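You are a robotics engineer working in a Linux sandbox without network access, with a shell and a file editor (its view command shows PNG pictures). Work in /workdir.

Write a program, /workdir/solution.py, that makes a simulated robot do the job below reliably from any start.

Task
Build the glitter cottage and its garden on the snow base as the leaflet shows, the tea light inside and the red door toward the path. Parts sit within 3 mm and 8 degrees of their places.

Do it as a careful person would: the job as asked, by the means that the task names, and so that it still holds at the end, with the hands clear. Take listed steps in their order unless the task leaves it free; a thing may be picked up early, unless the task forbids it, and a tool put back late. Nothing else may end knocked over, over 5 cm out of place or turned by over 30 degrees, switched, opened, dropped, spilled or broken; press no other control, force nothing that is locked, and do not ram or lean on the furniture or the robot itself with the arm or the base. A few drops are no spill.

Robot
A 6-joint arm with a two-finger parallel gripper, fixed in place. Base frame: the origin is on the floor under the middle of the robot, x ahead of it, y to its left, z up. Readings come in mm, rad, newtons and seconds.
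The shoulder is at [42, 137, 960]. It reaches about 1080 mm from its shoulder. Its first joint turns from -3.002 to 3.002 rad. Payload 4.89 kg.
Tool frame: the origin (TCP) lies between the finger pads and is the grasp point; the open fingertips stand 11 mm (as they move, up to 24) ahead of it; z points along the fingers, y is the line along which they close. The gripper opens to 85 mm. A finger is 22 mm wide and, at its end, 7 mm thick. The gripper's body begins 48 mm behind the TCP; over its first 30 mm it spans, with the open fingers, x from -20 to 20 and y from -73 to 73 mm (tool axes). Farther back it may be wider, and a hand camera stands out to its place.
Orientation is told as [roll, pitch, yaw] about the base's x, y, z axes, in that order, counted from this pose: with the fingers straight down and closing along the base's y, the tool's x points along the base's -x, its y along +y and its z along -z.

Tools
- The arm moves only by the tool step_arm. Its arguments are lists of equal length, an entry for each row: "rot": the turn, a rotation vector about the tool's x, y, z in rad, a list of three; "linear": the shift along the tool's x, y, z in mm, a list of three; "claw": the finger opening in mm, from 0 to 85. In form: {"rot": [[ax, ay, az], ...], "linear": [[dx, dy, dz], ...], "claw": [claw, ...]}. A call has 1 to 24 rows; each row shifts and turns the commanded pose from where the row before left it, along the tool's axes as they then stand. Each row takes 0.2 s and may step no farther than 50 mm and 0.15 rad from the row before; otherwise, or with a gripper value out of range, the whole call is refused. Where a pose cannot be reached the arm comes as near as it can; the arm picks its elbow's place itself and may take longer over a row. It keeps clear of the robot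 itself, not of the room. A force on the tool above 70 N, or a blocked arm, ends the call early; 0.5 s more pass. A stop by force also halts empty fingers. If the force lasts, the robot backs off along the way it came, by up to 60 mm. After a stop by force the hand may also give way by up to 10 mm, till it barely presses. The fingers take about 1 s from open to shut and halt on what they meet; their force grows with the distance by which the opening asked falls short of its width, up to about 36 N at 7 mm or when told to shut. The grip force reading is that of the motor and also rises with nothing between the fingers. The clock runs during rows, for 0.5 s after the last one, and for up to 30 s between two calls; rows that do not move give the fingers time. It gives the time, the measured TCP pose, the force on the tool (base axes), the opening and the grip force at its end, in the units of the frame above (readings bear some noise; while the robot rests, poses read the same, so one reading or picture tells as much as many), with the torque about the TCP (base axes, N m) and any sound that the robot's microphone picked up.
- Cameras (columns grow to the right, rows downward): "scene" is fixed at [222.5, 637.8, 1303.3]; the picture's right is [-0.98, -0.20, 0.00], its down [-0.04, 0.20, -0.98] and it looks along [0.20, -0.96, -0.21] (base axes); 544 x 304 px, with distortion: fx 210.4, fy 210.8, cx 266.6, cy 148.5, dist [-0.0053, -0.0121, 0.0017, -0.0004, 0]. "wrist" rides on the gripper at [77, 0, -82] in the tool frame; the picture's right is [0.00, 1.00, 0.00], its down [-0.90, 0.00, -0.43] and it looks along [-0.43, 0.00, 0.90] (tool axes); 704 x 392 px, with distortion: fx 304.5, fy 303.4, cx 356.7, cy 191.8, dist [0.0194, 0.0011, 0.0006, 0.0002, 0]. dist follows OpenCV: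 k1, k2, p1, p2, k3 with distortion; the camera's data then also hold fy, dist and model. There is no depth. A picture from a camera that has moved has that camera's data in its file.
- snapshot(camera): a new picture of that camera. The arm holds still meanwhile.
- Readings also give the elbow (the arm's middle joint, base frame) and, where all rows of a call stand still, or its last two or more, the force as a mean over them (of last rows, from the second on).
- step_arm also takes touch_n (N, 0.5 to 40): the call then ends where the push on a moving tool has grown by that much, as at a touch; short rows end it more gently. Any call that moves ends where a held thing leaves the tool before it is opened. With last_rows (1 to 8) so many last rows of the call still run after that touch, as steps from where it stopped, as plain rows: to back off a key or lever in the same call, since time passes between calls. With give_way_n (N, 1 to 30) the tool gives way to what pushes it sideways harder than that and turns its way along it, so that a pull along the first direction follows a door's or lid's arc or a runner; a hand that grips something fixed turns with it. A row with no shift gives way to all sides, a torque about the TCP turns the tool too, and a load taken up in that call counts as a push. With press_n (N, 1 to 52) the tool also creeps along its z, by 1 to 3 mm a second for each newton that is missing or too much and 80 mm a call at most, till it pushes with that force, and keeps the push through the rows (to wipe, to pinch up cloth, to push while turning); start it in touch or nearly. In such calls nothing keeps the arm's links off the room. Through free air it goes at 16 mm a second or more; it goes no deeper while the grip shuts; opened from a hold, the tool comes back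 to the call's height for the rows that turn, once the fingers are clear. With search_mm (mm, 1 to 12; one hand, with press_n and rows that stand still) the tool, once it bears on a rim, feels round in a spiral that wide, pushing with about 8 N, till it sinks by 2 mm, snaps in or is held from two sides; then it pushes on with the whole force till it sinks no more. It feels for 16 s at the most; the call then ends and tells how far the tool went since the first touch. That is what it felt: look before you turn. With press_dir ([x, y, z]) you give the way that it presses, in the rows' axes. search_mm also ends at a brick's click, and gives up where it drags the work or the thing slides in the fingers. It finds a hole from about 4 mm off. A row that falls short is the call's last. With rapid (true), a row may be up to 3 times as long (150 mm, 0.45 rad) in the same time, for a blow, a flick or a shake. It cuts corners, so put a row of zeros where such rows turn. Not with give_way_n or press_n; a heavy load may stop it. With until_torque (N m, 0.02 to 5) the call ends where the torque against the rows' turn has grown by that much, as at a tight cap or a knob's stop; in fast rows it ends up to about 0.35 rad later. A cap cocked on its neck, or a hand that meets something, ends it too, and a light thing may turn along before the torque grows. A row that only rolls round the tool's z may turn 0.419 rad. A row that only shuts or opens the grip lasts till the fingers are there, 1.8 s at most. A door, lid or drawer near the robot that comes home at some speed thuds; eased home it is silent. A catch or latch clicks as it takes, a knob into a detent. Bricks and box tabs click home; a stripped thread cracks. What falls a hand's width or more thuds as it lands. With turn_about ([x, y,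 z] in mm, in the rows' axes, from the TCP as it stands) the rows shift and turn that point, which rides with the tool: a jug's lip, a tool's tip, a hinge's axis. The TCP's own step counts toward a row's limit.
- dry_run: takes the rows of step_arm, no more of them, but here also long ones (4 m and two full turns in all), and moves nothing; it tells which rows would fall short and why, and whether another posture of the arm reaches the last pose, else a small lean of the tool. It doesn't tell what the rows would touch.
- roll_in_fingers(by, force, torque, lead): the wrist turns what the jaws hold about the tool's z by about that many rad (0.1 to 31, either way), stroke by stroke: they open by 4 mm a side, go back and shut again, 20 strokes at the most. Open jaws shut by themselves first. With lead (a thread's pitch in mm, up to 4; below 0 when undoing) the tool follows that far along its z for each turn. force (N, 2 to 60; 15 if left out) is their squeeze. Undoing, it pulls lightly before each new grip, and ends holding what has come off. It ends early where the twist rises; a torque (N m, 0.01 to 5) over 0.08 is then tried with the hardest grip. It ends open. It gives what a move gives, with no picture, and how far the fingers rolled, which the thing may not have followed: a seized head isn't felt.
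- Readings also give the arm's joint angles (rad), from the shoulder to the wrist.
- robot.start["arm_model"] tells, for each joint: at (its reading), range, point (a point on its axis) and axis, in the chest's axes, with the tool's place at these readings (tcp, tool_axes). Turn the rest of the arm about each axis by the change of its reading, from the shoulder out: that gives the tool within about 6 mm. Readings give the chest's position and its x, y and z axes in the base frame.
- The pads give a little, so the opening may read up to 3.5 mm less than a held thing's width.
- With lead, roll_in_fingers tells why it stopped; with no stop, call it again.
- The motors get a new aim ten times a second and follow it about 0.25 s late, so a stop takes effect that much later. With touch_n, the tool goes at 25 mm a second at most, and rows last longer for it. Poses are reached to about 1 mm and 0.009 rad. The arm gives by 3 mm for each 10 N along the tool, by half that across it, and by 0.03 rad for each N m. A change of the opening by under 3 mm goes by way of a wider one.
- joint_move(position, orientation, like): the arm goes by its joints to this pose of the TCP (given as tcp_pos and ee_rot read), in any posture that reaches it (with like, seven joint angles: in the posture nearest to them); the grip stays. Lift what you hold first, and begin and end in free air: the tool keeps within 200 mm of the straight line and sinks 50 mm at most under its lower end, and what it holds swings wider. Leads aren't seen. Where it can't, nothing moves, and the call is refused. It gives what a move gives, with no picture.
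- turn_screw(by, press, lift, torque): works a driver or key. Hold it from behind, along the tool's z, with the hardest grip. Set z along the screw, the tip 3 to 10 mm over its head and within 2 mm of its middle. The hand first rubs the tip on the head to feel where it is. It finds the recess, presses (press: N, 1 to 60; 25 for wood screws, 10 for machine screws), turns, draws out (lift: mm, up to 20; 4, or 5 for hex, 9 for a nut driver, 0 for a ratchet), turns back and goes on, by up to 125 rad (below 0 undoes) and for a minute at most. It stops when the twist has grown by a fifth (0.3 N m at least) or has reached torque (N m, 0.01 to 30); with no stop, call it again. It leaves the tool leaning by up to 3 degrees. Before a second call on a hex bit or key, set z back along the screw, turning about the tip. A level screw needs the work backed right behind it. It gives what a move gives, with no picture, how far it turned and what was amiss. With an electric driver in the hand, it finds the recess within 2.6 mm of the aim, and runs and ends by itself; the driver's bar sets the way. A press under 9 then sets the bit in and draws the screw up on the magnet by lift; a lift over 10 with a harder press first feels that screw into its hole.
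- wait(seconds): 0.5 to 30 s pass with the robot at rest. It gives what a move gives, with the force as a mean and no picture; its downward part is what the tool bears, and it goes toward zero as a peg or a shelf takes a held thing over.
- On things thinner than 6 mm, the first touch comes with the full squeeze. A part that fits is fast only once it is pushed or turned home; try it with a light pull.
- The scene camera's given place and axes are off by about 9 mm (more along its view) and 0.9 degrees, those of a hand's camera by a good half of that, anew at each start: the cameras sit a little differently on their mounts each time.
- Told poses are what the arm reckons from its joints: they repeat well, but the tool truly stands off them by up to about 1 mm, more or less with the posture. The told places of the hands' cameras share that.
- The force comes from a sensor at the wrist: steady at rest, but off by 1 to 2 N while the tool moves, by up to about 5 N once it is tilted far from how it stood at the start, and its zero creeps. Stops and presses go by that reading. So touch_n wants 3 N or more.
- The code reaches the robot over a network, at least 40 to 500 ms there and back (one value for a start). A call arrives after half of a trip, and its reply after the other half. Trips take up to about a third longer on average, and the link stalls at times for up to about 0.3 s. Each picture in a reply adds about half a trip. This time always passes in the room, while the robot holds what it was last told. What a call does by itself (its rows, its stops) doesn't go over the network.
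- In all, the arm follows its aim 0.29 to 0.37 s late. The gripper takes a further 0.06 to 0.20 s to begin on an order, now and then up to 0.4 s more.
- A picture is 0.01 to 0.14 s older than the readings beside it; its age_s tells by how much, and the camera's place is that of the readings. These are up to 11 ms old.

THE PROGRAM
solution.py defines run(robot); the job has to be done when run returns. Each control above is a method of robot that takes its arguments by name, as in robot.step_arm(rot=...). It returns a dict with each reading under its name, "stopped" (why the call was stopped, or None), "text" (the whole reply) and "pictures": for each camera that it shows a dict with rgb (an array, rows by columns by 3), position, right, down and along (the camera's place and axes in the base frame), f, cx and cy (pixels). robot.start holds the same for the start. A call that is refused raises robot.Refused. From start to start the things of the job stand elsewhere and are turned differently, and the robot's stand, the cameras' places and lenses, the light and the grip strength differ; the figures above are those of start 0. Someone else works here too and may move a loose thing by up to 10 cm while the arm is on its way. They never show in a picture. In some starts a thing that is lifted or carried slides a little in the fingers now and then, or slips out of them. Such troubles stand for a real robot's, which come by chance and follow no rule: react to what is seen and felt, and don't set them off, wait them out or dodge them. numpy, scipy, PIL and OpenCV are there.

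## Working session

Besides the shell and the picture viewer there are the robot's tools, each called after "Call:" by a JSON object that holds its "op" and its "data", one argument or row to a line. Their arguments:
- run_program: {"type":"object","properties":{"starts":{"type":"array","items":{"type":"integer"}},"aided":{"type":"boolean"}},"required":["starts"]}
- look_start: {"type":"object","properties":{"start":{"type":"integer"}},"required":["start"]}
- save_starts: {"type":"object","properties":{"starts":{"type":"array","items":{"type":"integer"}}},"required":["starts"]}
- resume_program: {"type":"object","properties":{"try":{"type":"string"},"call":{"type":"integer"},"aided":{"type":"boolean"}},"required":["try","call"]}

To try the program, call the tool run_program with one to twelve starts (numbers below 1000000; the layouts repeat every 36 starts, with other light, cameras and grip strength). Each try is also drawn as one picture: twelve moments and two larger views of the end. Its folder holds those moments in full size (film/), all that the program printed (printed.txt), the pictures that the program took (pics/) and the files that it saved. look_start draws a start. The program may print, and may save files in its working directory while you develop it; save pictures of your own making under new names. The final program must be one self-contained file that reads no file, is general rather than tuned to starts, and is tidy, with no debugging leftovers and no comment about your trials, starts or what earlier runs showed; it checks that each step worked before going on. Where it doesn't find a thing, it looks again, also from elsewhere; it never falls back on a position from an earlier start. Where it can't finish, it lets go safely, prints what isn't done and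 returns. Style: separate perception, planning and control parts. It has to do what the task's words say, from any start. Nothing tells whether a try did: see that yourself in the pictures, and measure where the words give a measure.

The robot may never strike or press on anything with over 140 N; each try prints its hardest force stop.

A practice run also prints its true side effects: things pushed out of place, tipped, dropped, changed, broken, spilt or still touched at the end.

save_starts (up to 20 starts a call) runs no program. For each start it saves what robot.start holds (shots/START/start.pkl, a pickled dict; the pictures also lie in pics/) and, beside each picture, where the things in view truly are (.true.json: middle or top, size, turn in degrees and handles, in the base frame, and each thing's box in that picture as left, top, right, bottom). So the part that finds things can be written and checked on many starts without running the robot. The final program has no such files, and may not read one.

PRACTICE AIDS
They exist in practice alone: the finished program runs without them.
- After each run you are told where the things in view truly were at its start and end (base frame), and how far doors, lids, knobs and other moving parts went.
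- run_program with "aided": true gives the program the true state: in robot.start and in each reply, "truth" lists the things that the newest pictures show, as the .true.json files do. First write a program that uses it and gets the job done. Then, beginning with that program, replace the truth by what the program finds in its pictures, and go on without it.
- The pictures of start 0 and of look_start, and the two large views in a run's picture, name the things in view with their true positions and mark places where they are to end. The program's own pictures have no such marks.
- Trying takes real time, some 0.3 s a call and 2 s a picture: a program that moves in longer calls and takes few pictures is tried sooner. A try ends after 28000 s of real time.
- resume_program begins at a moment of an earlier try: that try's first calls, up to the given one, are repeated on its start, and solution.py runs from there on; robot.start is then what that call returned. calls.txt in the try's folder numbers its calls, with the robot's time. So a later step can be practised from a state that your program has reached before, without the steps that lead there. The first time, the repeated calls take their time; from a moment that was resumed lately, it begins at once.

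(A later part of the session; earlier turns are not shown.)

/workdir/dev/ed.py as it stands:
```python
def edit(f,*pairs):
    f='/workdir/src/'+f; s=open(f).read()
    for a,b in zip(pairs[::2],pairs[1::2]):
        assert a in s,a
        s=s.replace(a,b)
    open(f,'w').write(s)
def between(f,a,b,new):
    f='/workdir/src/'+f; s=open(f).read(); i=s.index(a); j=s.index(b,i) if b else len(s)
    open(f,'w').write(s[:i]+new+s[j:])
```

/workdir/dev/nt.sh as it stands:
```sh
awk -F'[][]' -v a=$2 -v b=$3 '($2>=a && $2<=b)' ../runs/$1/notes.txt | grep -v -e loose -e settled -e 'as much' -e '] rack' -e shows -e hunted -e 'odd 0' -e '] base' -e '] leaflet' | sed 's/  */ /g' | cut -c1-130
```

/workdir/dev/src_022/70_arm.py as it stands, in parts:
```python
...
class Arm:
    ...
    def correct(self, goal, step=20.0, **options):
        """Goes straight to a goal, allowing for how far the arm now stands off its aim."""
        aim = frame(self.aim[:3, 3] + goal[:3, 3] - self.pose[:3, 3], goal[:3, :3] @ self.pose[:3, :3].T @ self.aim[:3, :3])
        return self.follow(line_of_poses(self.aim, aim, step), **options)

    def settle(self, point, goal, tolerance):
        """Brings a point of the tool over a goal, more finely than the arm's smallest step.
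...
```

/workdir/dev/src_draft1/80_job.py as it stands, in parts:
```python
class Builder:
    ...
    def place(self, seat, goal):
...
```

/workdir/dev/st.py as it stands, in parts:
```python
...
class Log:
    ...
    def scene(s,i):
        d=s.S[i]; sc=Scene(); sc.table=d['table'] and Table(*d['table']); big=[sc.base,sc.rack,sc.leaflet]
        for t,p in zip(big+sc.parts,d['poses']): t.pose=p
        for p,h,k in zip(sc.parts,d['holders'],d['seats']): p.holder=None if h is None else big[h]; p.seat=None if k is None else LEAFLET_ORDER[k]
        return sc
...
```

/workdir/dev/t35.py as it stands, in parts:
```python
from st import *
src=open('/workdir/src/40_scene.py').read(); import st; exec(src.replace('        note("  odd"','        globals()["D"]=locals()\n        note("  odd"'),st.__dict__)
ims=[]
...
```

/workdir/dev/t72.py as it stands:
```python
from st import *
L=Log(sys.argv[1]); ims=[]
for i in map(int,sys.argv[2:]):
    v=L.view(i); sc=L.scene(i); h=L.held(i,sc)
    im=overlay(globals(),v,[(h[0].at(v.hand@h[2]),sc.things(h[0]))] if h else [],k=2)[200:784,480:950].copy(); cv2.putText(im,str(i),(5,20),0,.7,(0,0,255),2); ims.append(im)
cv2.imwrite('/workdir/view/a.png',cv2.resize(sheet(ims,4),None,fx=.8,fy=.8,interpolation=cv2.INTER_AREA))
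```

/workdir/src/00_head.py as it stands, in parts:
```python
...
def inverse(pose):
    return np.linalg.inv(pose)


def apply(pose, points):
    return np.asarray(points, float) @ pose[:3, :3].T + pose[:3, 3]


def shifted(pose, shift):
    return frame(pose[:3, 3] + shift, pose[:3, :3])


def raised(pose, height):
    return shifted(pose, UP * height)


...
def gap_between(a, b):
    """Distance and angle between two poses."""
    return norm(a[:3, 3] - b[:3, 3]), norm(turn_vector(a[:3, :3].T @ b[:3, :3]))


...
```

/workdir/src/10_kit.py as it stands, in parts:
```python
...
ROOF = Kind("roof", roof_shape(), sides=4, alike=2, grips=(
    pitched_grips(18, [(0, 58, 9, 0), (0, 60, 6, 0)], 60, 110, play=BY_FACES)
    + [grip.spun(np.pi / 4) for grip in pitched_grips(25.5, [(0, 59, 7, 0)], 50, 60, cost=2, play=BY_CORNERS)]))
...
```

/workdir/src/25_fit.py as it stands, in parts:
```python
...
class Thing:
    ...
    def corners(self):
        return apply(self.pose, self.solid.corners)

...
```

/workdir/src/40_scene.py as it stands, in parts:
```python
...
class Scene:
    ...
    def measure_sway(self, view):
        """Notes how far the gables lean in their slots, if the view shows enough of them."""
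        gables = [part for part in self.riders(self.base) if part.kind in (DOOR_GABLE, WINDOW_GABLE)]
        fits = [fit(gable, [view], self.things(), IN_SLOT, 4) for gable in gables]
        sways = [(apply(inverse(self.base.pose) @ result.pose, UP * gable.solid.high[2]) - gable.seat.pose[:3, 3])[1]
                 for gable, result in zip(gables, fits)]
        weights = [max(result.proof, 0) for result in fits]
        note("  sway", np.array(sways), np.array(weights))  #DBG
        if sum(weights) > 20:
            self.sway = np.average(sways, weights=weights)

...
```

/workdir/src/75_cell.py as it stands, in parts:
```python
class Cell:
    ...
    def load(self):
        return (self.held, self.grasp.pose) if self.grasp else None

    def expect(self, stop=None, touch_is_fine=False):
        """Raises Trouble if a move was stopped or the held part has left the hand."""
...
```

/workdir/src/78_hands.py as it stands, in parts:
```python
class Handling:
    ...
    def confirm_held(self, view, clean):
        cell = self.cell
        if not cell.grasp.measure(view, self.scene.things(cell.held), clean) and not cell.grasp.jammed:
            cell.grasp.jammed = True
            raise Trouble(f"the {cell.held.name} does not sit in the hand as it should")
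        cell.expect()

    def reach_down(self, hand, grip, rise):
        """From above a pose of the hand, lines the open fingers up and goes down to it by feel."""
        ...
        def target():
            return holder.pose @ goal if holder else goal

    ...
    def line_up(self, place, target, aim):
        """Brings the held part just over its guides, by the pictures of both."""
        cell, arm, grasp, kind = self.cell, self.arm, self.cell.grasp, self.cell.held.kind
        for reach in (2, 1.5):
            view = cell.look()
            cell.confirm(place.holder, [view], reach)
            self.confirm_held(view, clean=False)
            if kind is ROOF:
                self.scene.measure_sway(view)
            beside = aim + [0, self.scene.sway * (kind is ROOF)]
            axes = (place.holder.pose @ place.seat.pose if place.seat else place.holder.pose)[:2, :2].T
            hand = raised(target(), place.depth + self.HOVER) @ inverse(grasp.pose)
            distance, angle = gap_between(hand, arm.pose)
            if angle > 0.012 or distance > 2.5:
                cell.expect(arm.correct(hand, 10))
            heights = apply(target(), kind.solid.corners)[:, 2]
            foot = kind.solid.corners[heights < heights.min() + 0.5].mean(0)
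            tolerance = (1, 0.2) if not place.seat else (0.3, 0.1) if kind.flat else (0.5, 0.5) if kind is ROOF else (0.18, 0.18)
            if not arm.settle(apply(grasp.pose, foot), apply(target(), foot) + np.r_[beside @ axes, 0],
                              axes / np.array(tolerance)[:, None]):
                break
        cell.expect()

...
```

```bash
cd /workdir/dev; export OMP_NUM_THREADS=1; cat > e.py <<'E'
from ed import *
edit('40_scene.py','IN_SLOT, 4) for','IN_SLOT, 3) for')
between('78_hands.py','''            beside = aim + [0''','''        cell.expect()

    def square''','''            axes = (place.holder.pose @ place.seat.pose if place.seat else place.holder.pose)[:2, :2].T
            goal = shifted(target(), np.r_[(aim + [0, self.scene.sway * (kind is ROOF)]) @ axes, 0])
            hand = raised(goal, place.depth + self.HOVER) @ inverse(grasp.pose)
            distance, angle = gap_between(hand, arm.pose)
            if angle > 0.012 or distance > 2.5:
                cell.expect(arm.correct(hand, 10))
            heights = apply(goal, kind.solid.corners)[:, 2]
            foot = kind.solid.corners[heights < heights.min() + 0.5].mean(0)
            tolerance = (1, 0.2) if not place.seat else (0.3, 0.1) if kind.flat else (0.5, 0.5) if kind is ROOF else (0.18, 0.18)
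            if not arm.settle(apply(grasp.pose, foot), apply(goal, foot), axes / np.array(tolerance)[:, None]):
                break
''')
E
python e.py; sh build.sh; sh nt.sh 028_start127 186 215;  sh nt.sh 028_start120 274 296; sh nt.sh 028_start120 803 850 | grep -v -e held -e rim
```

```text
3182 solution.py
[186] refit snow base (-0.19 -0.20 0.01 | -1 -0 -0) 0.98 295.15
[186] refit side wall (-0.39 -0.64 0.25 | -4 -3 -7) 0.92 71.69
[186] seated (-0.39 -0.64 0.25 | -4 -3 -7)
[186] == roof 369.50
[186] plan roof 3.52 10.00 25.50 seat
[188] refit roof (0.19 0.76 -0.02 | -0 0 -30) 0.07 191.50
[188] TROUBLE the roof is not where it was 
[196] seed roof [ 987.26 -222.2 782.62]
[205] fallen roof [ 986. -221.79 784.13] 0.43 1.61
[205] seed window gable [835.72 123.67 769.67]
[215] fallen window gable [828.17 113.43 803.76] 0.13 1.05
[215] plan roof 4.14 40.00 25.50 seat
[276] refit roof (0.81 0.54 0.39 | 4 0 -3) 0.95 212.28
[276] seated (0.81 0.54 0.39 | 4 0 -3)
[276] plan roof 1.62 20.00 18 seat
[278] refit roof (-1.25 -2.96 0.03 | 0 0 15) 0.07 213.65
[278] TROUBLE the roof is not where it was 
[287] seed roof [ 978.54 -240.43 783.76]
[296] fallen roof [ 977.83 -239.29 784.75] 0.16 1.61
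[296] plan roof 4.17 40.00 25.50 seat
[803] refit snow base (0.11 -0.07 0.42 | -0 -1 -0) 0.96 193.82
[803] refit fence (0.05 -0.31 -0.12 | -14 5 3) 0.97 88.17
[803] seated (0.05 -0.31 -0.12 | -14 5 3)
[803] == fence 1556.40
[803] plan fence 2.41 0.00 3 seat
[806] refit rack (-0.04 -0.09 -0.18 | -0 -1 -1) 0.89 611.56
[806] refit fence (-0.51 -2.07 0.32 | -59 -2 -4) 0.98 118.77
[810] refit fence (0.00 -0.03 0.04 | -2 -2 -0) 0.88 273.69
[811] gripped 2.70 21.00 [-0.27 -0.39 -0.33] (0.03 -0.57 0.54 | -1 2 0)
[814] refit rack (-0.02 -0.60 0.30 | 0 0 2) 0.90 542.65
[815] TROUBLE the fence slipped out of the fingers 
[823] plan fence 2.38 0.00 3 seat
[825] refit rack (0.48 -0.25 0.28 | -0 5 3) 0.88 617.16
[825] refit fence (-0.69 -1.14 0.02 | -34 -1 -3) 0.96 90.29
[828] refit fence (0.11 0.12 -0.10 | -1 -1 1) 0.85 213.49
[829] gripped 2.70 21.30 [ 0.26 0.52 -0.55] (-0.01 -0.06 -0.40 | 1 -1 -2)
[832] refit rack (0.02 -0.20 0.26 | 2 1 2) 0.87 546.97
[835] refit snow base (0.51 0.31 0.20 | -0 0 1) 0.87 165.90
[837] refit snow base (-0.01 0.12 0.12 | 1 -0 -1) 0.80 145.00
[839] refit snow base (-0.11 -0.13 -0.02 | -0 0 1) 0.80 135.00
[841] entry [0. 0.] 8.10 [-0.17 -0.84 0.18] 0
[842] down -0.00 [-0.45 0.34 4.38]
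[845] refit snow base (0.05 -0.05 0.12 | -1 0 0) 0.84 150.81
[845] refit fence (-0.05 -0.02 -0.02 | -4 -0 -0) 0.98 88.96
[845] seated (-0.05 -0.02 -0.02 | -4 -0 -0)
[845] == end 1658.00
```

Call:
{"op": "resume_program", "data": {
  "try": "028_start128",
  "call": 181
}}

```text
start 128: the program ran to its end; ended at 359 s after 0 calls; force stops 0; side effects: none; picture: runs/029_start128/film.png
truly, at the start (base frame, mm): snow base middle [710.0, -270.0, 757.0], turned -87.0 degrees; door gable middle [726.0, -47.0, 805.0], turned -105.0 degrees; window gable middle [772.0, -60.0, 805.0], turned -105.0 degrees; side wall middle [644.0, -25.0, 784.0], turned -105.0 degrees; picket fence middle [558.0, -1.0, 773.0], turned -105.0 degrees; side wall middle [686.0, -36.0, 784.0], turned -105.0 degrees; picket fence middle [601.0, -13.0, 773.0], turned -105.0 degrees; snowy roof middle [724.0, -559.0, 785.0], turned -94.0 degrees; battery tea light middle [658.0, -435.0, 767.0], turned 16.0 degrees; green brush tree middle [584.0, -183.0, 783.0], turned 61.0 degrees; green brush tree middle [590.0, -431.0, 783.0], turned -153.0 degrees; cream brush tree middle [567.0, -336.0, 783.0], turned 177.0 degrees; toy snowman middle [608.0, -595.0, 777.0], turned 47.0 degrees; toy lantern post middle [551.0, -525.0, 782.0], turned -119.0 degrees; slotted drying rack middle [664.0, -30.0, 758.0], turned -105.0 degrees
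truly, at the end (base frame, mm): snow base middle [711.0, -268.0, 757.0], turned -86.0 degrees; door gable middle [707.0, -269.0, 804.0], turned -87.0 degrees; window gable middle [768.0, -265.0, 804.0], turned -87.0 degrees; side wall middle [736.0, -232.0, 793.0], turned 3.0 degrees; picket fence middle [557.0, -1.0, 773.0], turned -105.0 degrees; side wall middle [741.0, -302.0, 793.0], turned 3.0 degrees; picket fence middle [600.0, -13.0, 773.0], turned -105.0 degrees; snowy roof middle [724.0, -559.0, 785.0], turned -94.0 degrees; battery tea light middle [739.0, -267.0, 774.0], turned -71.0 degrees; green brush tree middle [584.0, -183.0, 783.0], turned 61.0 degrees; green brush tree middle [590.0, -431.0, 783.0], turned -153.0 degrees; cream brush tree middle [567.0, -336.0, 783.0], turned 177.0 degrees; toy snowman middle [608.0, -595.0, 777.0], turned 47.0 degrees; toy lantern post middle [551.0, -525.0, 782.0], turned -119.0 degrees; cottage leaflet middle [909.0, -260.0, 883.0], turned -90.0 degrees; slotted drying rack middle [664.0, -30.0, 758.0], turned -105.0 degrees
Stopped: 'scene'.
Not done: the tea light is not in its place.
Not done: the window gable is not in its place.
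Not done: the door gable is not in its place.
Not done: the side wall is not in its place.
Not done: the side wall is not in its place.
Not done: the roof is not in its place.
Not done: the green tree is not in its place.
Not done: the green tree is not in its place.
Not done: the cream tree is not in its place.
Not done: the lantern is not in its place.
Not done: the snowman is not in its place.
Not done: the fence is not in its place.
Not done: the fence is not in its place.
cpu 1
```

```bash
cd /workdir/dev; cat rs.py | head -40; echo ----; cat restate.py | head -30
```

```text
import re,sys,collections
L=sorted((l.strip() for f in ('r0.log','r1.log') for l in open(f) if re.match(r'\d+ ',l)),key=lambda l:int(l.split()[0]))
C=collections.defaultdict(lambda:[0,0,0,0])
for l in L:
    k=re.match(r'\d+ \d+ (?:FLOOR )?([a-z ]+?)(?: a[\dn]|$)',l).group(1); c=C[k]; c[0]+=1; c[1]+='FAIL' in l; c[2]+='FLOOR' in l; c[3]+='NOROUTE' in l
print({k:v for k,v in C.items()}); print('all',[sum(v[i] for v in C.values()) for i in range(4)])
if len(sys.argv)>1: print('\n'.join(sorted((l[:70] for l in L if sys.argv[1] in l),key=lambda l:l.split()[2])))
----
import sys,os
os.environ['OMP_NUM_THREADS']='1'
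import replay,glob,pickle
gl=glob.glob
replay.glob=type('G',(),{'glob':staticmethod(lambda p: gl(p.replace('/workdir/src/','/workdir/dev/src_017/')))})
for a in sys.argv[1:]:
    run,stop=a.split(':'); g=replay.play(run,int(stop),echo=False)
    pickle.dump(g['_STATES'],open(g['R'].dir+'/states.pkl','wb')); print(run,g['R'].i,flush=True)
```

Call:
{"op": "run_program", "data": {
  "starts": [120,121,127,128,129,130,131,132]
}}

```text
start 120: the program ran to its end; ended at 1227 s after 572 calls; force stops 0; side effects: none; picture: runs/030_start120/film.png
truly, at the start (base frame, mm): snow base middle [862.0, 112.0, 757.0], turned -6.0 degrees; door gable middle [938.0, 301.0, 805.0], turned -91.0 degrees; window gable middle [986.0, 301.0, 805.0], turned -91.0 degrees; side wall middle [853.0, 303.0, 784.0], turned -91.0 degrees; picket fence middle [764.0, 304.0, 773.0], turned -91.0 degrees; side wall middle [897.0, 302.0, 784.0], turned -91.0 degrees; picket fence middle [808.0, 303.0, 773.0], turned -91.0 degrees; snowy roof middle [1012.0, -189.0, 785.0], turned -157.0 degrees; battery tea light middle [838.0, -90.0, 767.0], turned 147.0 degrees; green brush tree middle [941.0, -62.0, 783.0], turned -17.0 degrees; green brush tree middle [801.0, -200.0, 783.0], turned -154.0 degrees; cream brush tree middle [868.0, -30.0, 783.0], turned -60.0 degrees; toy snowman middle [854.0, -186.0, 777.0], turned 165.0 degrees; toy lantern post middle [761.0, -154.0, 782.0], turned -106.0 degrees
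truly, at the end (base frame, mm): snow base middle [863.0, 113.0, 757.0], turned -6.0 degrees; window gable middle [869.0, 171.0, 804.0], turned 174.0 degrees; side wall middle [831.0, 144.0, 793.0], turned 84.0 degrees; picket fence middle [798.0, 51.0, 772.0], turned -6.0 degrees; side wall middle [901.0, 137.0, 793.0], turned 84.0 degrees; picket fence middle [913.0, 39.0, 772.0], turned -6.0 degrees; snowy roof middle [866.0, 141.0, 847.0], turned -6.0 degrees; green brush tree middle [783.0, 171.0, 790.0], turned -23.0 degrees; green brush tree middle [953.0, 154.0, 790.0], turned -155.0 degrees; cream brush tree middle [786.0, 98.0, 790.0], turned -46.0 degrees; toy snowman middle [941.0, 84.0, 784.0], turned -6.0 degrees; toy lantern post middle [829.0, 76.0, 789.0], turned 29.0 degrees; cottage leaflet middle [1110.0, 106.0, 883.0], turned -90.0 degrees; slotted drying rack middle [875.0, 302.0, 758.0], turned -91.0 degrees
cpu 118

start 121: the program ran to its end; ended at 824 s after 438 calls; force stops 0; side effects: none; picture: runs/030_start121/film.png
truly, at the start (base frame, mm): snow base middle [762.0, 108.0, 757.0], turned 88.0 degrees; door gable middle [835.0, 341.0, 805.0], turned -93.0 degrees; window gable middle [883.0, 339.0, 805.0], turned -93.0 degrees; side wall middle [751.0, 346.0, 784.0], turned -93.0 degrees; picket fence middle [662.0, 350.0, 773.0], turned -93.0 degrees; side wall middle [795.0, 343.0, 784.0], turned -93.0 degrees; picket fence middle [706.0, 348.0, 773.0], turned -93.0 degrees; snowy roof middle [947.0, -206.0, 785.0], turned 161.0 degrees; battery tea light middle [719.0, -219.0, 767.0], turned -99.0 degrees; green brush tree middle [719.0, -133.0, 783.0], turned -79.0 degrees; green brush tree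 middle [686.0, -48.0, 783.0], turned -80.0 degrees; cream brush tree middle [646.0, -208.0, 783.0], turned -150.0 degrees; toy snowman middle [810.0, -58.0, 777.0], turned -90.0 degrees; toy lantern post middle [767.0, -36.0, 782.0], turned -115.0 degrees
truly, at the end (base frame, mm): snow base middle [763.0, 109.0, 757.0], turned 88.0 degrees; window gable middle [705.0, 111.0, 804.0], turned 88.0 degrees; side wall middle [734.0, 75.0, 793.0], turned -2.0 degrees; picket fence middle [829.0, 49.0, 772.0], turned 88.0 degrees; side wall middle [736.0, 145.0, 793.0], turned -2.0 degrees; picket fence middle [833.0, 164.0, 772.0], turned 88.0 degrees; snowy roof middle [734.0, 110.0, 847.0], turned -92.0 degrees; green brush tree middle [717.0, 197.0, 790.0], turned -162.0 degrees; green brush tree middle [710.0, 26.0, 790.0], turned 8.0 degrees; cream brush tree middle [782.0, 33.0, 790.0], turned 17.0 degrees; toy snowman middle [786.0, 189.0, 784.0], turned 85.0 degrees; toy lantern post middle [802.0, 77.0, 789.0], turned -78.0 degrees; cottage leaflet middle [1009.0, 90.0, 883.0], turned -90.0 degrees
cpu 65

start 127: the program ran to its end; ended at 900 s after 471 calls; force stops 0; side effects: none; picture: runs/030_start127/film.png
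truly, at the start (base frame, mm): snow base middle [886.0, 114.0, 757.0], turned 92.0 degrees; door gable middle [960.0, 304.0, 805.0], turned -89.0 degrees; window gable middle [1007.0, 305.0, 805.0], turned -89.0 degrees; side wall middle [875.0, 302.0, 784.0], turned -89.0 degrees; picket fence middle [786.0, 300.0, 773.0], turned -89.0 degrees; side wall middle [919.0, 303.0, 784.0], turned -89.0 degrees; picket fence middle [830.0, 301.0, 773.0], turned -89.0 degrees; snowy roof middle [977.0, -144.0, 785.0], turned 90.0 degrees; battery tea light middle [1018.0, 22.0, 767.0], turned -103.0 degrees; green brush tree middle [904.0, -37.0, 783.0], turned -68.0 degrees; green brush tree middle [835.0, -82.0, 783.0], turned -116.0 degrees; cream brush tree middle [802.0, -224.0, 783.0], turned -159.0 degrees; toy snowman middle [877.0, -182.0, 777.0], turned 3.0 degrees; toy lantern post middle [782.0, -75.0, 782.0], turned -104.0 degrees
truly, at the end (base frame, mm): snow base middle [886.0, 115.0, 757.0], turned 92.0 degrees; window gable middle [828.0, 113.0, 804.0], turned -88.0 degrees; side wall middle [859.0, 80.0, 793.0], turned 3.0 degrees; picket fence middle [956.0, 60.0, 772.0], turned -88.0 degrees; side wall middle [857.0, 149.0, 793.0], turned 2.0 degrees; picket fence middle [952.0, 176.0, 772.0], turned 93.0 degrees; snowy roof middle [858.0, 114.0, 847.0], turned 92.0 degrees; green brush tree middle [840.0, 28.0, 790.0], turned 24.0 degrees; green brush tree middle [833.0, 199.0, 790.0], turned -34.0 degrees; cream brush tree middle [910.0, 42.0, 790.0], turned 54.0 degrees; toy snowman middle [903.0, 196.0, 784.0], turned 94.0 degrees; toy lantern post middle [927.0, 87.0, 789.0], turned -141.0 degrees; slotted drying rack middle [892.0, 302.0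, 758.0], turned -88.0 degrees; cottage leaflet middle [1159.0, 90.0, 883.0], turned -90.0 degrees
cpu 69

start 128: the program ran to its end; ended at 1565 s after 878 calls; force stops 0; side effects: none; picture: runs/030_start128/film.png
truly, at the start (base frame, mm): snow base middle [710.0, -270.0, 757.0], turned -87.0 degrees; door gable middle [726.0, -47.0, 805.0], turned -105.0 degrees; window gable middle [772.0, -60.0, 805.0], turned -105.0 degrees; side wall middle [644.0, -25.0, 784.0], turned -105.0 degrees; picket fence middle [558.0, -1.0, 773.0], turned -105.0 degrees; side wall middle [686.0, -36.0, 784.0], turned -105.0 degrees; picket fence middle [601.0, -13.0, 773.0], turned -105.0 degrees; snowy roof middle [724.0, -559.0, 785.0], turned -94.0 degrees; battery tea light middle [658.0, -435.0, 767.0], turned 16.0 degrees; green brush tree middle [584.0, -183.0, 783.0], turned 61.0 degrees; green brush tree middle [590.0, -431.0, 783.0], turned -153.0 degrees; cream brush tree middle [567.0, -336.0, 783.0], turned 177.0 degrees; toy snowman middle [608.0, -595.0, 777.0], turned 47.0 degrees; toy lantern post middle [551.0, -525.0, 782.0], turned -119.0 degrees; slotted drying rack middle [664.0, -30.0, 758.0], turned -105.0 degrees
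truly, at the end (base frame, mm): snow base middle [735.0, -280.0, 757.0], turned -89.0 degrees; door gable middle [732.0, -279.0, 804.0], turned -89.0 degrees; side wall middle [763.0, -314.0, 793.0], turned 1.0 degrees; picket fence middle [666.0, -222.0, 772.0], turned -89.0 degrees; side wall middle [763.0, -244.0, 793.0], turned 1.0 degrees; picket fence middle [668.0, -339.0, 772.0], turned 91.0 degrees; snowy roof middle [763.0, -279.0, 847.0], turned 91.0 degrees; green brush tree middle [784.0, -194.0, 790.0], turned -9.0 degrees; green brush tree middle [786.0, -365.0, 790.0], turned -32.0 degrees; cream brush tree middle [712.0, -205.0, 790.0], turned 137.0 degrees; toy snowman middle [716.0, -360.0, 784.0], turned -90.0 degrees; toy lantern post middle [695.0, -250.0, 789.0], turned -69.0 degrees; cottage leaflet middle [911.0, -260.0, 883.0], turned -89.0 degrees; slotted drying rack middle [666.0, -30.0, 758.0], turned -108.0 degrees
cpu 94

start 129: the program ran to its end; ended at 837 s after 419 calls; force stops 0; side effects: none; picture: runs/030_start129/film.png
truly, at the start (base frame, mm): snow base middle [812.0, 22.0, 757.0], turned -92.0 degrees; door gable middle [822.0, 262.0, 805.0], turned -100.0 degrees; window gable middle [869.0, 254.0, 805.0], turned -100.0 degrees; side wall middle [739.0, 278.0, 784.0], turned -100.0 degrees; picket fence middle [652.0, 294.0, 773.0], turned -100.0 degrees; side wall middle [782.0, 270.0, 784.0], turned -100.0 degrees; picket fence middle [695.0, 286.0, 773.0], turned -100.0 degrees; snowy roof middle [824.0, -164.0, 785.0], turned -167.0 degrees; battery tea light middle [656.0, -76.0, 767.0], turned 93.0 degrees; green brush tree middle [684.0, 42.0, 783.0], turned 27.0 degrees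; green brush tree middle [688.0, -202.0, 783.0], turned -112.0 degrees; cream brush tree middle [660.0, 154.0, 783.0], turned 154.0 degrees; toy snowman middle [630.0, -209.0, 777.0], turned -92.0 degrees; toy lantern post middle [705.0, -145.0, 782.0], turned -100.0 degrees; slotted drying rack middle [760.0, 274.0, 758.0], turned -100.0 degrees
truly, at the end (base frame, mm): snow base middle [812.0, 22.0, 757.0], turned -92.0 degrees; door gable middle [809.0, 22.0, 804.0], turned -92.0 degrees; side wall middle [841.0, 56.0, 793.0], turned -1.0 degrees; picket fence middle [742.0, -34.0, 772.0], turned 89.0 degrees; side wall middle [839.0, -14.0, 793.0], turned -1.0 degrees; picket fence middle [745.0, 82.0, 772.0], turned 88.0 degrees; snowy roof middle [839.0, 21.0, 847.0], turned 88.0 degrees; green brush tree middle [864.0, 106.0, 790.0], turned -65.0 degrees; green brush tree middle [860.0, -64.0, 790.0], turned 110.0 degrees; cream brush tree middle [792.0, 98.0, 790.0], turned 72.0 degrees; toy snowman middle [790.0, -58.0, 784.0], turned -93.0 degrees; toy lantern post middle [773.0, 53.0, 789.0], turned -92.0 degrees; cottage leaflet middle [1009.0, 40.0, 883.0], turned -90.0 degrees; slotted drying rack middle [759.0, 274.0, 758.0], turned -100.0 degrees
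cpu 81

start 130: the program ran to its end; ended at 858 s after 438 calls; force stops 0; side effects: none; picture: runs/030_start130/film.png
truly, at the start (base frame, mm): snow base middle [577.0, -562.0, 757.0], turned -124.0 degrees; door gable middle [780.0, -447.0, 805.0], turned -142.0 degrees; window gable middle [809.0, -484.0, 805.0], turned -142.0 degrees; side wall middle [727.0, -380.0, 784.0], turned -142.0 degrees; picket fence middle [673.0, -310.0, 773.0], turned -142.0 degrees; side wall middle [755.0, -415.0, 784.0], turned -142.0 degrees; picket fence middle [700.0, -345.0, 773.0], turned -142.0 degrees; snowy roof middle [441.0, -791.0, 785.0], turned 136.0 degrees; battery tea light middle [303.0, -780.0, 767.0], turned -146.0 degrees; green brush tree middle [408.0, -537.0, 783.0], turned -69.0 degrees; green brush tree middle [264.0, -707.0, 783.0], turned -154.0 degrees; cream brush tree middle [542.0, -759.0, 783.0], turned 135.0 degrees; toy snowman middle [413.0, -885.0, 777.0], turned -82.0 degrees; toy lantern post middle [377.0, -653.0, 782.0], turned -148.0 degrees; slotted drying rack middle [741.0, -397.0, 758.0], turned -142.0 degrees
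truly, at the end (base frame, mm): snow base middle [578.0, -562.0, 757.0], turned -124.0 degrees; door gable middle [575.0, -560.0, 804.0], turned -124.0 degrees; side wall middle [621.0, -549.0, 793.0], turned -33.0 degrees; picket fence middle [553.0, -476.0, 772.0], turned 56.0 degrees; side wall middle [582.0, -606.0, 793.0], turned -34.0 degrees; picket fence middle [489.0, -573.0, 772.0], turned -124.0 degrees; snowy roof middle [601.0, -578.0, 847.0], turned -124.0 degrees; green brush tree middle [667.0, -520.0, 790.0], turned -134.0 degrees; green brush tree middle [572.0, -661.0, 790.0], turned 33.0 degrees; cream brush tree middle [601.0, -487.0, 790.0], turned 91.0 degrees; toy snowman middle [516.0, -617.0, 784.0], turned -122.0 degrees; toy lantern post middle [561.0, -515.0, 789.0], turned -122.0 degrees; cottage leaflet middle [742.0, -756.0, 883.0], turned -135.0 degrees; slotted drying rack middle [741.0, -397.0, 758.0], turned -142.0 degrees
cpu 67

start 131: the program ran to its end; ended at 943 s after 425 calls; force stops 0; side effects: none; picture: runs/030_start131/film.png
truly, at the start (base frame, mm): snow base middle [694.0, -155.0, 757.0], turned -94.0 degrees; door gable middle [735.0, 84.0, 805.0], turned -92.0 degrees; window gable middle [782.0, 83.0, 805.0], turned -92.0 degrees; side wall middle [650.0, 86.0, 784.0], turned -92.0 degrees; picket fence middle [561.0, 89.0, 773.0], turned -92.0 degrees; side wall middle [694.0, 85.0, 784.0], turned -92.0 degrees; picket fence middle [605.0, 87.0, 773.0], turned -92.0 degrees; snowy roof middle [667.0, -407.0, 785.0], turned -105.0 degrees; battery tea light middle [767.0, -369.0, 767.0], turned 66.0 degrees; green brush tree middle [692.0, -7.0, 783.0], turned -178.0 degrees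; green brush tree middle [572.0, -344.0, 783.0], turned 68.0 degrees; cream brush tree middle [541.0, -123.0, 783.0], turned 62.0 degrees; toy snowman middle [665.0, -523.0, 777.0], turned 12.0 degrees; toy lantern post middle [535.0, -293.0, 782.0], turned -71.0 degrees; slotted drying rack middle [671.0, 86.0, 758.0], turned -92.0 degrees; cottage leaflet middle [909.0, -160.0, 883.0], turned -90.0 degrees
truly, at the end (base frame, mm): snow base middle [694.0, -155.0, 757.0], turned -94.0 degrees; door gable middle [691.0, -155.0, 804.0], turned -94.0 degrees; side wall middle [725.0, -121.0, 793.0], turned -4.0 degrees; picket fence middle [630.0, -92.0, 772.0], turned 86.0 degrees; side wall middle [720.0, -192.0, 793.0], turned -4.0 degrees; picket fence middle [623.0, -208.0, 772.0], turned -94.0 degrees; snowy roof middle [722.0, -157.0, 847.0], turned 86.0 degrees; green brush tree middle [750.0, -73.0, 790.0], turned 88.0 degrees; green brush tree middle [739.0, -243.0, 790.0], turned 44.0 degrees; cream brush tree middle [677.0, -78.0, 790.0], turned 18.0 degrees; toy snowman middle [669.0, -233.0, 784.0], turned -94.0 degrees; toy lantern post middle [657.0, -122.0, 789.0], turned -45.0 degrees; cottage leaflet middle [909.0, -160.0, 883.0], turned -90.0 degrees; slotted drying rack middle [670.0, 86.0, 758.0], turned -92.0 degrees
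cpu 63

start 132: the program ran to its end; ended at 1299 s after 609 calls; force stops 0; side effects: none; picture: runs/030_start132/film.png
truly, at the start (base frame, mm): snow base middle [892.0, 112.0, 757.0], turned 115.0 degrees; door gable middle [981.0, 329.0, 805.0], turned -91.0 degrees; window gable middle [1029.0, 329.0, 805.0], turned -91.0 degrees; side wall middle [897.0, 330.0, 784.0], turned -91.0 degrees; picket fence middle [808.0, 331.0, 773.0], turned -91.0 degrees; side wall middle [941.0, 330.0, 784.0], turned -91.0 degrees; picket fence middle [852.0, 331.0, 773.0], turned -91.0 degrees; snowy roof middle [1011.0, -213.0, 785.0], turned 33.0 degrees; battery tea light middle [931.0, -87.0, 767.0], turned -130.0 degrees; green brush tree middle [833.0, -204.0, 783.0], turned 86.0 degrees; green brush tree middle [799.0, -265.0, 783.0], turned -149.0 degrees; cream brush tree middle [881.0, -220.0, 783.0], turned -56.0 degrees; toy snowman middle [794.0, -66.0, 777.0], turned -57.0 degrees; toy lantern post middle [813.0, -139.0, 782.0], turned -78.0 degrees
truly, at the end (base frame, mm): snow base middle [871.0, 123.0, 757.0], turned 115.0 degrees; window gable middle [818.0, 97.0, 804.0], turned 115.0 degrees; side wall middle [861.0, 78.0, 793.0], turned -155.0 degrees; picket fence middle [957.0, 99.0, 772.0], turned -64.0 degrees; side wall middle [830.0, 142.0, 793.0], turned -155.0 degrees; picket fence middle [907.0, 204.0, 772.0], turned 116.0 degrees; snowy roof middle [846.0, 110.0, 847.0], turned 115.0 degrees; green brush tree middle [862.0, 24.0, 790.0], turned -108.0 degrees; green brush tree middle [789.0, 178.0, 790.0], turned -104.0 degrees; cream brush tree middle [923.0, 64.0, 790.0], turned 140.0 degrees; toy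 snowman middle [854.0, 204.0, 784.0], turned 115.0 degrees; toy lantern post middle [919.0, 113.0, 789.0], turned -61.0 degrees; cottage leaflet middle [1159.0, 90.0, 883.0], turned -90.0 degrees; slotted drying rack middle [917.0, 330.0, 758.0], turned -90.0 degrees
cpu 122
```

```bash
cd /workdir/dev; python brief.py 030 | cut -c1-1800; for s in 120 121 127 128 129 130 131 132; do grep -e sway -e square ../runs/030_start$s/notes.txt | sed 's/  */ /g' | awk '/sway/{s=$0} /square/{if(s)print s; s=""; print}' | cut -c1-42| tr '\n' ' '; echo; done
```

```text
##### 030_start120
 |0 TL cal 0.98 !!@41 left TROUBLE@41(tea light slipped out of fingers) fallen@58(l0 r1.22) |96 WG <slide rack (-11.07 -27.88 0.20 | 0 0 0)> p40 SLID@118 TROUBLE@121(window gable did not come up as it should) p40 odd@142:202 TROUBLE@142(something on table has moved) p40 |172 DG p10 |215 SW <slide rack (10.63 28.11 -0.81 | 7 -6 5)> |256 SW SLID@269 |290 ro p30 |319 GT p10 |357 GT <stage tree> p20 |407 CT p10 |431 la p10 |451 sn p20 |481 fe SLID@498 SLID@519 |532 fe |562 en t1187.20
##### 030_start121
 |0 TL cal 0.98 p15 |48 WG |78 DG |120 SW |154 SW |186 ro p20 |212 GT p10 |233 GT p10 |269 CT p20 |301 la p10 |330 sn |356 fe |388 fe |427 en t783.80
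##### 030_start127
 |0 TL cal 0.98 p10 |45 WG <slide rack (0.00 0.00 0.00 | 0 0 -279)> p40 |92 DG p20 |127 SW <slide rack (0.62 -1.81 -0.94 | -3 2 258)> |179 SW |215 ro p10 |238 GT p10 |264 GT p10 |288 CT p20 |318 la |344 sn <stage snowman> p20 |404 fe |439 fe |462 en t869.10
##### 030_start128
 |0 TL cal 0.98 |48 WG SLID@60 |74 DG SLID@87 JAM@146 JAM@164 JAM@177 JAM@196 JAM@212 JAM@226 JAM@238 JAM@250 refit?@263:0.22 TROUBLE@264(snow base is not where it was) JAM@296 JAM@312 JAM@326 JAM@337 JAM@351 JAM@367 JAM@380 JAM@388 refit?@398:0.47 JAM@403 JAM@411 TROUBLE@413(door gable does not go into its place) <stage gable> |457 SW |482 SW |521 ro |545 GT p10 |571 GT p10 |605 CT p10 |634 la p10 |656 sn p30 SLID@677 JAM@688 JAM@696 JAM@705 JAM@716 JAM@730 JAM@742 JAM@764 JAM@780 TROUBLE@782(snowman does not go into its place) <stage snowman> p34 |817 fe |844 fe |866 en t1524.30
##### 030_start129
 |0 TL cal 0.98 |49 WG |75 DG |101 SW SLID@112 |127 SW |158 ro |184 GT p10 |207 GT p10 TROUBLE@224(green tree does not sit in hand as it should) <stage tree> p10 TROUBLE@225(green tree slipped out of fingers) !!@226 left TROUBLE@226(stopped in row 3: held thing left tool; commande) fallen@243(l0 r1.12) p10 |267 CT p10 |294 la p10 |318 sn |346 fe |388 fe |409 en t799.90
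##### 030_start130
 |0 TL cal 0.98 p15 |70 WG |102 DG |129 SW |160 SW |194 ro |221 GT p10 |243 GT p10 |267 CT p10 |291 la p10 |318 sn <stage snowman> p30 p10 |373 fe |396 fe |427 en t819.20
##### 030_start131
 |0 TL cal 0.98 |58 WG |80 DG |110 SW |139 SW |171 ro |197 GT p10 |224 GT p10 |251 CT p10 |281 la p10 |304 sn <stage snowman> p30 |356 fe |388 fe |415 en t903.80
##### 030_start132
 |0 TL cal 0.99 <slide snow base (18.52 16.79 -0.08 | -0 0 -0)> refit?@40:0.00 TROUBLE@40(tea light is not where it was) fallen@55(l1 r1.47) |87 WG <slide rack (0.00 0.00 0.00 | 0 -0 -436)> p40 JAM@126 JAM@149 |160 DG p30 SLID@170 TROUBLE@173(door gable did not come up as it should) p40 JAM@214 SLID@235 |251 SW <slide rack (1.10 0.12 -1.38 | 3 -3 414)> |291 SW <stage wall> p30 odd@295:63 |343 ro p30 |371 GT p20 |401 GT p30 |430 CT p30 |458 la SLID@471 |483 sn |517 fe !!@527 left TROUBLE@527(fence slipped out of fingers) |564 fe |598 en t1260.20
[310] sway [ 1.87 -1.7 ] [-0. 18.44] [313] square [0.01 2.36 7.49] [0.02 0.89 0 [314] square [-0.77 -1.26 8.76] [-0.52 0.7 [315] square [ 0.37 -0.64 7.36] [0.03 0.65 
[203] sway [ 0.34 -2.84] [0.82 0. ] [206] square [0.18 2.77 7.74] [-0.67 -0.18 [207] square [-0.01 -2.27 7.89] [-0.07 -0. [208] square [-0.13 -0.39 8.74] [-0.56 -0. 
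[229] sway [-0.27 -3.91] [-0. -0.] [232] square [0.11 2.18 8.09] [-0.46 -0.11 [233] square [-0.39 -1.54 7.42] [-0.6 0.15 [234] square [ 0.98 -0.41 8.48] [-0.43 0.3 
[536] sway [ 2.37 -0.1 ] [-0. -0.] [539] square [-0.23 1.02 7.6 ] [-0.03 0.32 [540] square [-0.04 -1.78 8.3 ] [0.1 0.57  [541] square [ 0.76 -0.35 8.2 ] [0.1 0.26  
[175] sway [ 2.27 -1.53] [-0. 0.] [178] square [0.62 1.57 8.25] [ 0.13 -0.13 [179] square [-0.41 -1.59 7.95] [-0.01 -0. [180] square [-0.32 -0.36 7.94] [ 0.42 -0. 
[212] sway [ 2.25 -1.78] [-0. 0.] [215] square [0.26 1.69 7.9 ] [ 0.07 -0.18 [216] square [-0.01 -1.74 7.81] [ 0.14 -0. [217] square [-0.08 0.13 8.21] [ 0. -0.18  
[188] sway [-0.17 -0.15] [-0. -0.] [191] square [0.57 2.4 8.28] [-0.31 0.03 - [192] square [ 0.11 -2.08 8.08] [ 0.24 -0. [193] square [ 0.03 -0.03 7.78] [-0.08 -0. 
[362] sway [ 0.57 -2.2 ] [24.52 -0. ] [365] square [0.08 2.12 7.75] [0.37 1. 0.7 [366] square [ 0.31 -1.55 8.35] [0.09 0.69 [367] square [-0.25 -0.17 7.85] [0.11 0.96 
```

```bash
cd /workdir/dev; export OMP_NUM_THREADS=1; awk -F'[][]' '($2>=74 && $2<=264)' ../runs/030_start128/notes.txt | grep -v -e JAM -e 'as much' | sed 's/  */ /g' | cut -c1-110 | head -75; sh nt.sh 030_start128 668 700
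```

```text
[74] refit snow base (-0.15 0.16 -0.12 | -1 -1 1) 1.00 434.86
[74] refit window gable (-0.14 -0.08 0.05 | -24 -1 -2) 0.69 95.36
[74] seated (-0.14 -0.08 0.05 | -24 -1 -2)
[74] == door gable 168.60
[74] plan door gable 0.71 0.00 3 seat
[76] refit rack (0.09 0.07 -0.77 | -1 0 -1) 0.87 483.96
[76] refit door gable (-0.21 1.13 0.10 | 23 -1 3) 0.79 104.34
[76] odd 0.00
[77] settled 0 [-0.18 -0.24]
[79] refit door gable (0.04 -0.08 0.32 | -3 -3 -1) 0.86 231.16
[80] gripped 2.80 33.30 [0.21 0.02 0.5 ] (-0.27 0.32 -0.45 | 2 2 4)
[81] held [ 0.31 0.35 0.57 -1.07 -2.89 8.08] 0.78 66.27
[83] rim [0. 0. 0.] 0.00
[83] held [ 0.28 0.43 0.53 -0.47 -3.97 8.38] 0.76 67.10
[83] refit rack (-0.36 0.08 0.06 | -0 1 -10) 0.84 483.20
[85] refit snow base (0.68 -0.16 -0.11 | 0 1 1) 0.97 345.87
[85] rim [ 1. -6. 0.] 3.33
[85] held [ 0.33 0.45 0.56 0.39 -2.12 8.78] 0.75 67.19
[85] odd 0.00
[87] refit snow base (0.10 0.21 0.22 | -1 -0 -1) 0.97 300.15
[87] rim [ 1. -6. 0.] 4.27
[87] SLID [-0.96 0.42 6.1 -0.47 -0.96 8.38]
[87] held [-0.91 0.76 6.64 -1.97 -8.83 9.85] 0.70 47.99
[100] settled 12 [-0.04 0.11]
[101] refit snow base (-0.14 -0.25 -0.11 | -1 1 -0) 0.95 344.45
[101] rim [0. 0. 0.] 0.00
[101] held [-0.91 0.68 6.47 2.65 5.8 11.13] 0.77 66.50
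[103] settled 2 [-0.07 0.07]
[105] entry [0. 0.] 7.69 [-0.36 0.09 0.38] 0
[106] down 3.19 [-0.3 0.25 1.11]
[109] refit snow base (0.13 0.11 0.03 | -1 -1 0) 1.00 312.95
[109] refit door gable (-0.29 -0.01 4.19 | 1 -25 -3) 0.74 90.28
[109] seated (-0.29 -0.01 4.19 | 1 -25 -3)
[109] plan door gable 0.73 0.00 3 seat
[111] refit snow base (-0.19 -0.09 -0.13 | -0 1 1) 0.98 327.51
[111] refit door gable (-0.28 0.16 2.95 | 3 -2 3) 0.90 90.13
[111] odd 0.00
[113] settled 1 [-0.14 0.81]
[115] refit door gable (-0.36 -0.09 -0.05 | -1 8 0) 0.89 202.57
[116] gripped 2.80 33.30 [ 0.05 -0.25 0.39] (1.35 -0.33 -0.40 | 0 -12 -2)
[117] held [-1.25 0.21 0.35 1.35 20.34 1.86] 0.71 49.33
[119] rim [0. 1.5 0. ] 0.48
[119] held [-1.29 0.28 0.38 6.77 14.93 0.67] 0.74 67.50
[119] refit snow base (0.29 -0.26 -0.03 | 0 0 -3) 0.96 335.59
[121] refit snow base (-0.20 0.13 0.12 | 0 0 0) 0.99 324.80
[121] rim [0. 1.5 0. ] 0.01
[121] held [-1.25 0.26 0.38 7.62 14.9 2.28] 0.70 67.45
[121] odd 0.00
[123] refit snow base (0.16 0.08 0.16 | 1 -1 -1) 0.99 288.32
[123] rim [0. 1.5 0. ] 0.45
[123] held [-1.29 0.23 0.33 8.35 27.08 1.19] 0.81 68.03
[133] settled 10 [-0.04 -0.42]
[134] refit snow base (0.14 1.04 0.03 | -1 -0 2) 1.00 286.61
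[134] rim [0. 1.5 0. ] 0.39
[134] held [-1.34 0.34 0.44 0.39 17.2 3.88] 0.68 67.50
[143] settled 9 [0.03 0.28]
[145] entry [0. 0.] 7.61 [-0.42 0.46 0.33] 0
[146] down 7.51 [-0.66 -0.34 0.85]
[148] refit snow base (-0.23 -0.08 -0.40 | 1 2 -5) 0.99 306.44
[148] rim [0. 1. 0.] 0.00
[148] held [-1.3 0.27 0.43 0.56 17.69 5.18] 0.79 67.49
[154] settled 6 [ 0.01 -0.09]
[155] refit snow base (0.56 0.92 0.33 | -1 -2 1) 1.00 287.57
[155] rim [0. 1.5 0. ] 0.11
[155] held [-1.3 0.23 0.47 0.97 27.54 5.64] 0.83 68.00
[162] settled 7 [ 0.07 -0.13]
[164] entry [0.3 0. ] 7.78 [-1.05 1.06 2.53] 0
[166] refit snow base (-0.01 0.86 -0.06 | 0 1 3) 0.99 291.66
[166] rim [0. 1.5 0. ] 0.25
[166] held [-1.28 0.21 0.34 0.9 27.19 1.13] 0.79 68.18
[172] settled 6 [0.06 0.21]
[173] refit snow base (0.20 0.72 0.04 | 1 0 1) 1.00 286.01
[173] rim [0. 2. 0.] 0.00
[173] held [-1.32 0.23 0.4 2.3 15.61 3.54] 0.67 67.37
[174] settled 1 [0.02 0.29]
[668] refit snowman (-0.09 -0.98 -0.24 | -1 -0 0) 0.92 111.13
[673] refit snowman (0.20 0.07 0.24 | -1 1 0) 0.59 226.80
[674] gripped 26.40 38.00 [2.43 2.45 1.7 ] (-0.24 0.15 0.78 | 1 2 -3)
[675] held [-0.39 0.26 -0.35 -1.76 -3.67 0.78] 0.57 82.45
[677] kept 0.58 82.92 slid 0.71 10.44 5.78
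[677] SLID [-2.06 0.31 3.13 -3.91 78.27 1.53]
[677] held [-1.86 0.31 2.38 -4.41 78.65 1.52] 0.70 80.21
[681] refit snow base (0.22 0.14 0.16 | -5 -2 2) 0.93 205.42
[681] kept 0.67 81.23 slid 0.69 0.24 0.41
[681] held [-1.64 0.3 2.27 -2.43 76.21 1.41] 0.69 80.30
[683] refit snow base (-0.13 0.59 -0.15 | -1 -1 -1) 0.90 176.95
[683] kept 0.62 79.63 slid 0.64 1.39 0.25
[683] held [-1.77 0.35 2.35 0.65 77.38 0.84] 0.63 79.66
[686] refit snow base (-0.03 -0.00 -0.06 | 0 -0 1) 0.91 179.31
[686] kept 0.59 79.62 slid 0.61 1.30 0.14
[686] held [-1.77 0.37 2.37 1.35 77.11 1.11] 0.60 79.65
[688] entry [0. 0.] 5.85 [-0.55 1.61 4.4 ] 0
[688] JAM
[690] refit snow base (0.17 -0.03 -0.36 | 0 -1 -1) 0.91 181.42
[690] kept 0.62 79.63 slid 0.62 0.37 0.14
[690] held [-1.77 0.31 2.38 -2.07 75.78 1.91] 0.61 79.63
[694] refit snow base (0.08 -0.02 -0.04 | -0 -1 0) 0.92 179.19
[694] kept 0.65 80.25 slid 0.61 -2.92 0.15
[694] held [-1.77 0.37 2.39 -0.19 72.72 0.64] 0.67 79.92
[696] entry [0. 0.] 6.31 [-0.27 1.59 4.48] 0
[696] JAM
[698] refit snow base (0.09 -0.13 0.48 | 0 -0 -0) 0.91 182.20
[698] kept 0.61 80.24 slid 0.62 0.65 0.25
[698] held [-1.78 0.39 2.41 0.8 76.37 0.52] 0.63 80.26
```

```bash
cd /workdir/dev; export OMP_NUM_THREADS=1; timeout 200 python t72.py 030_start128 $(python -c "
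import pickle;S=pickle.load(open('/workdir/runs/030_start128/states.pkl','rb'));print(*[k for k in sorted(S) if 80<k<150 and S[k]['grasp']][:5],*[k for k in sorted(S) if 670<k<700 and S[k]['grasp']][1:4])")
```

```text
(no output)
```

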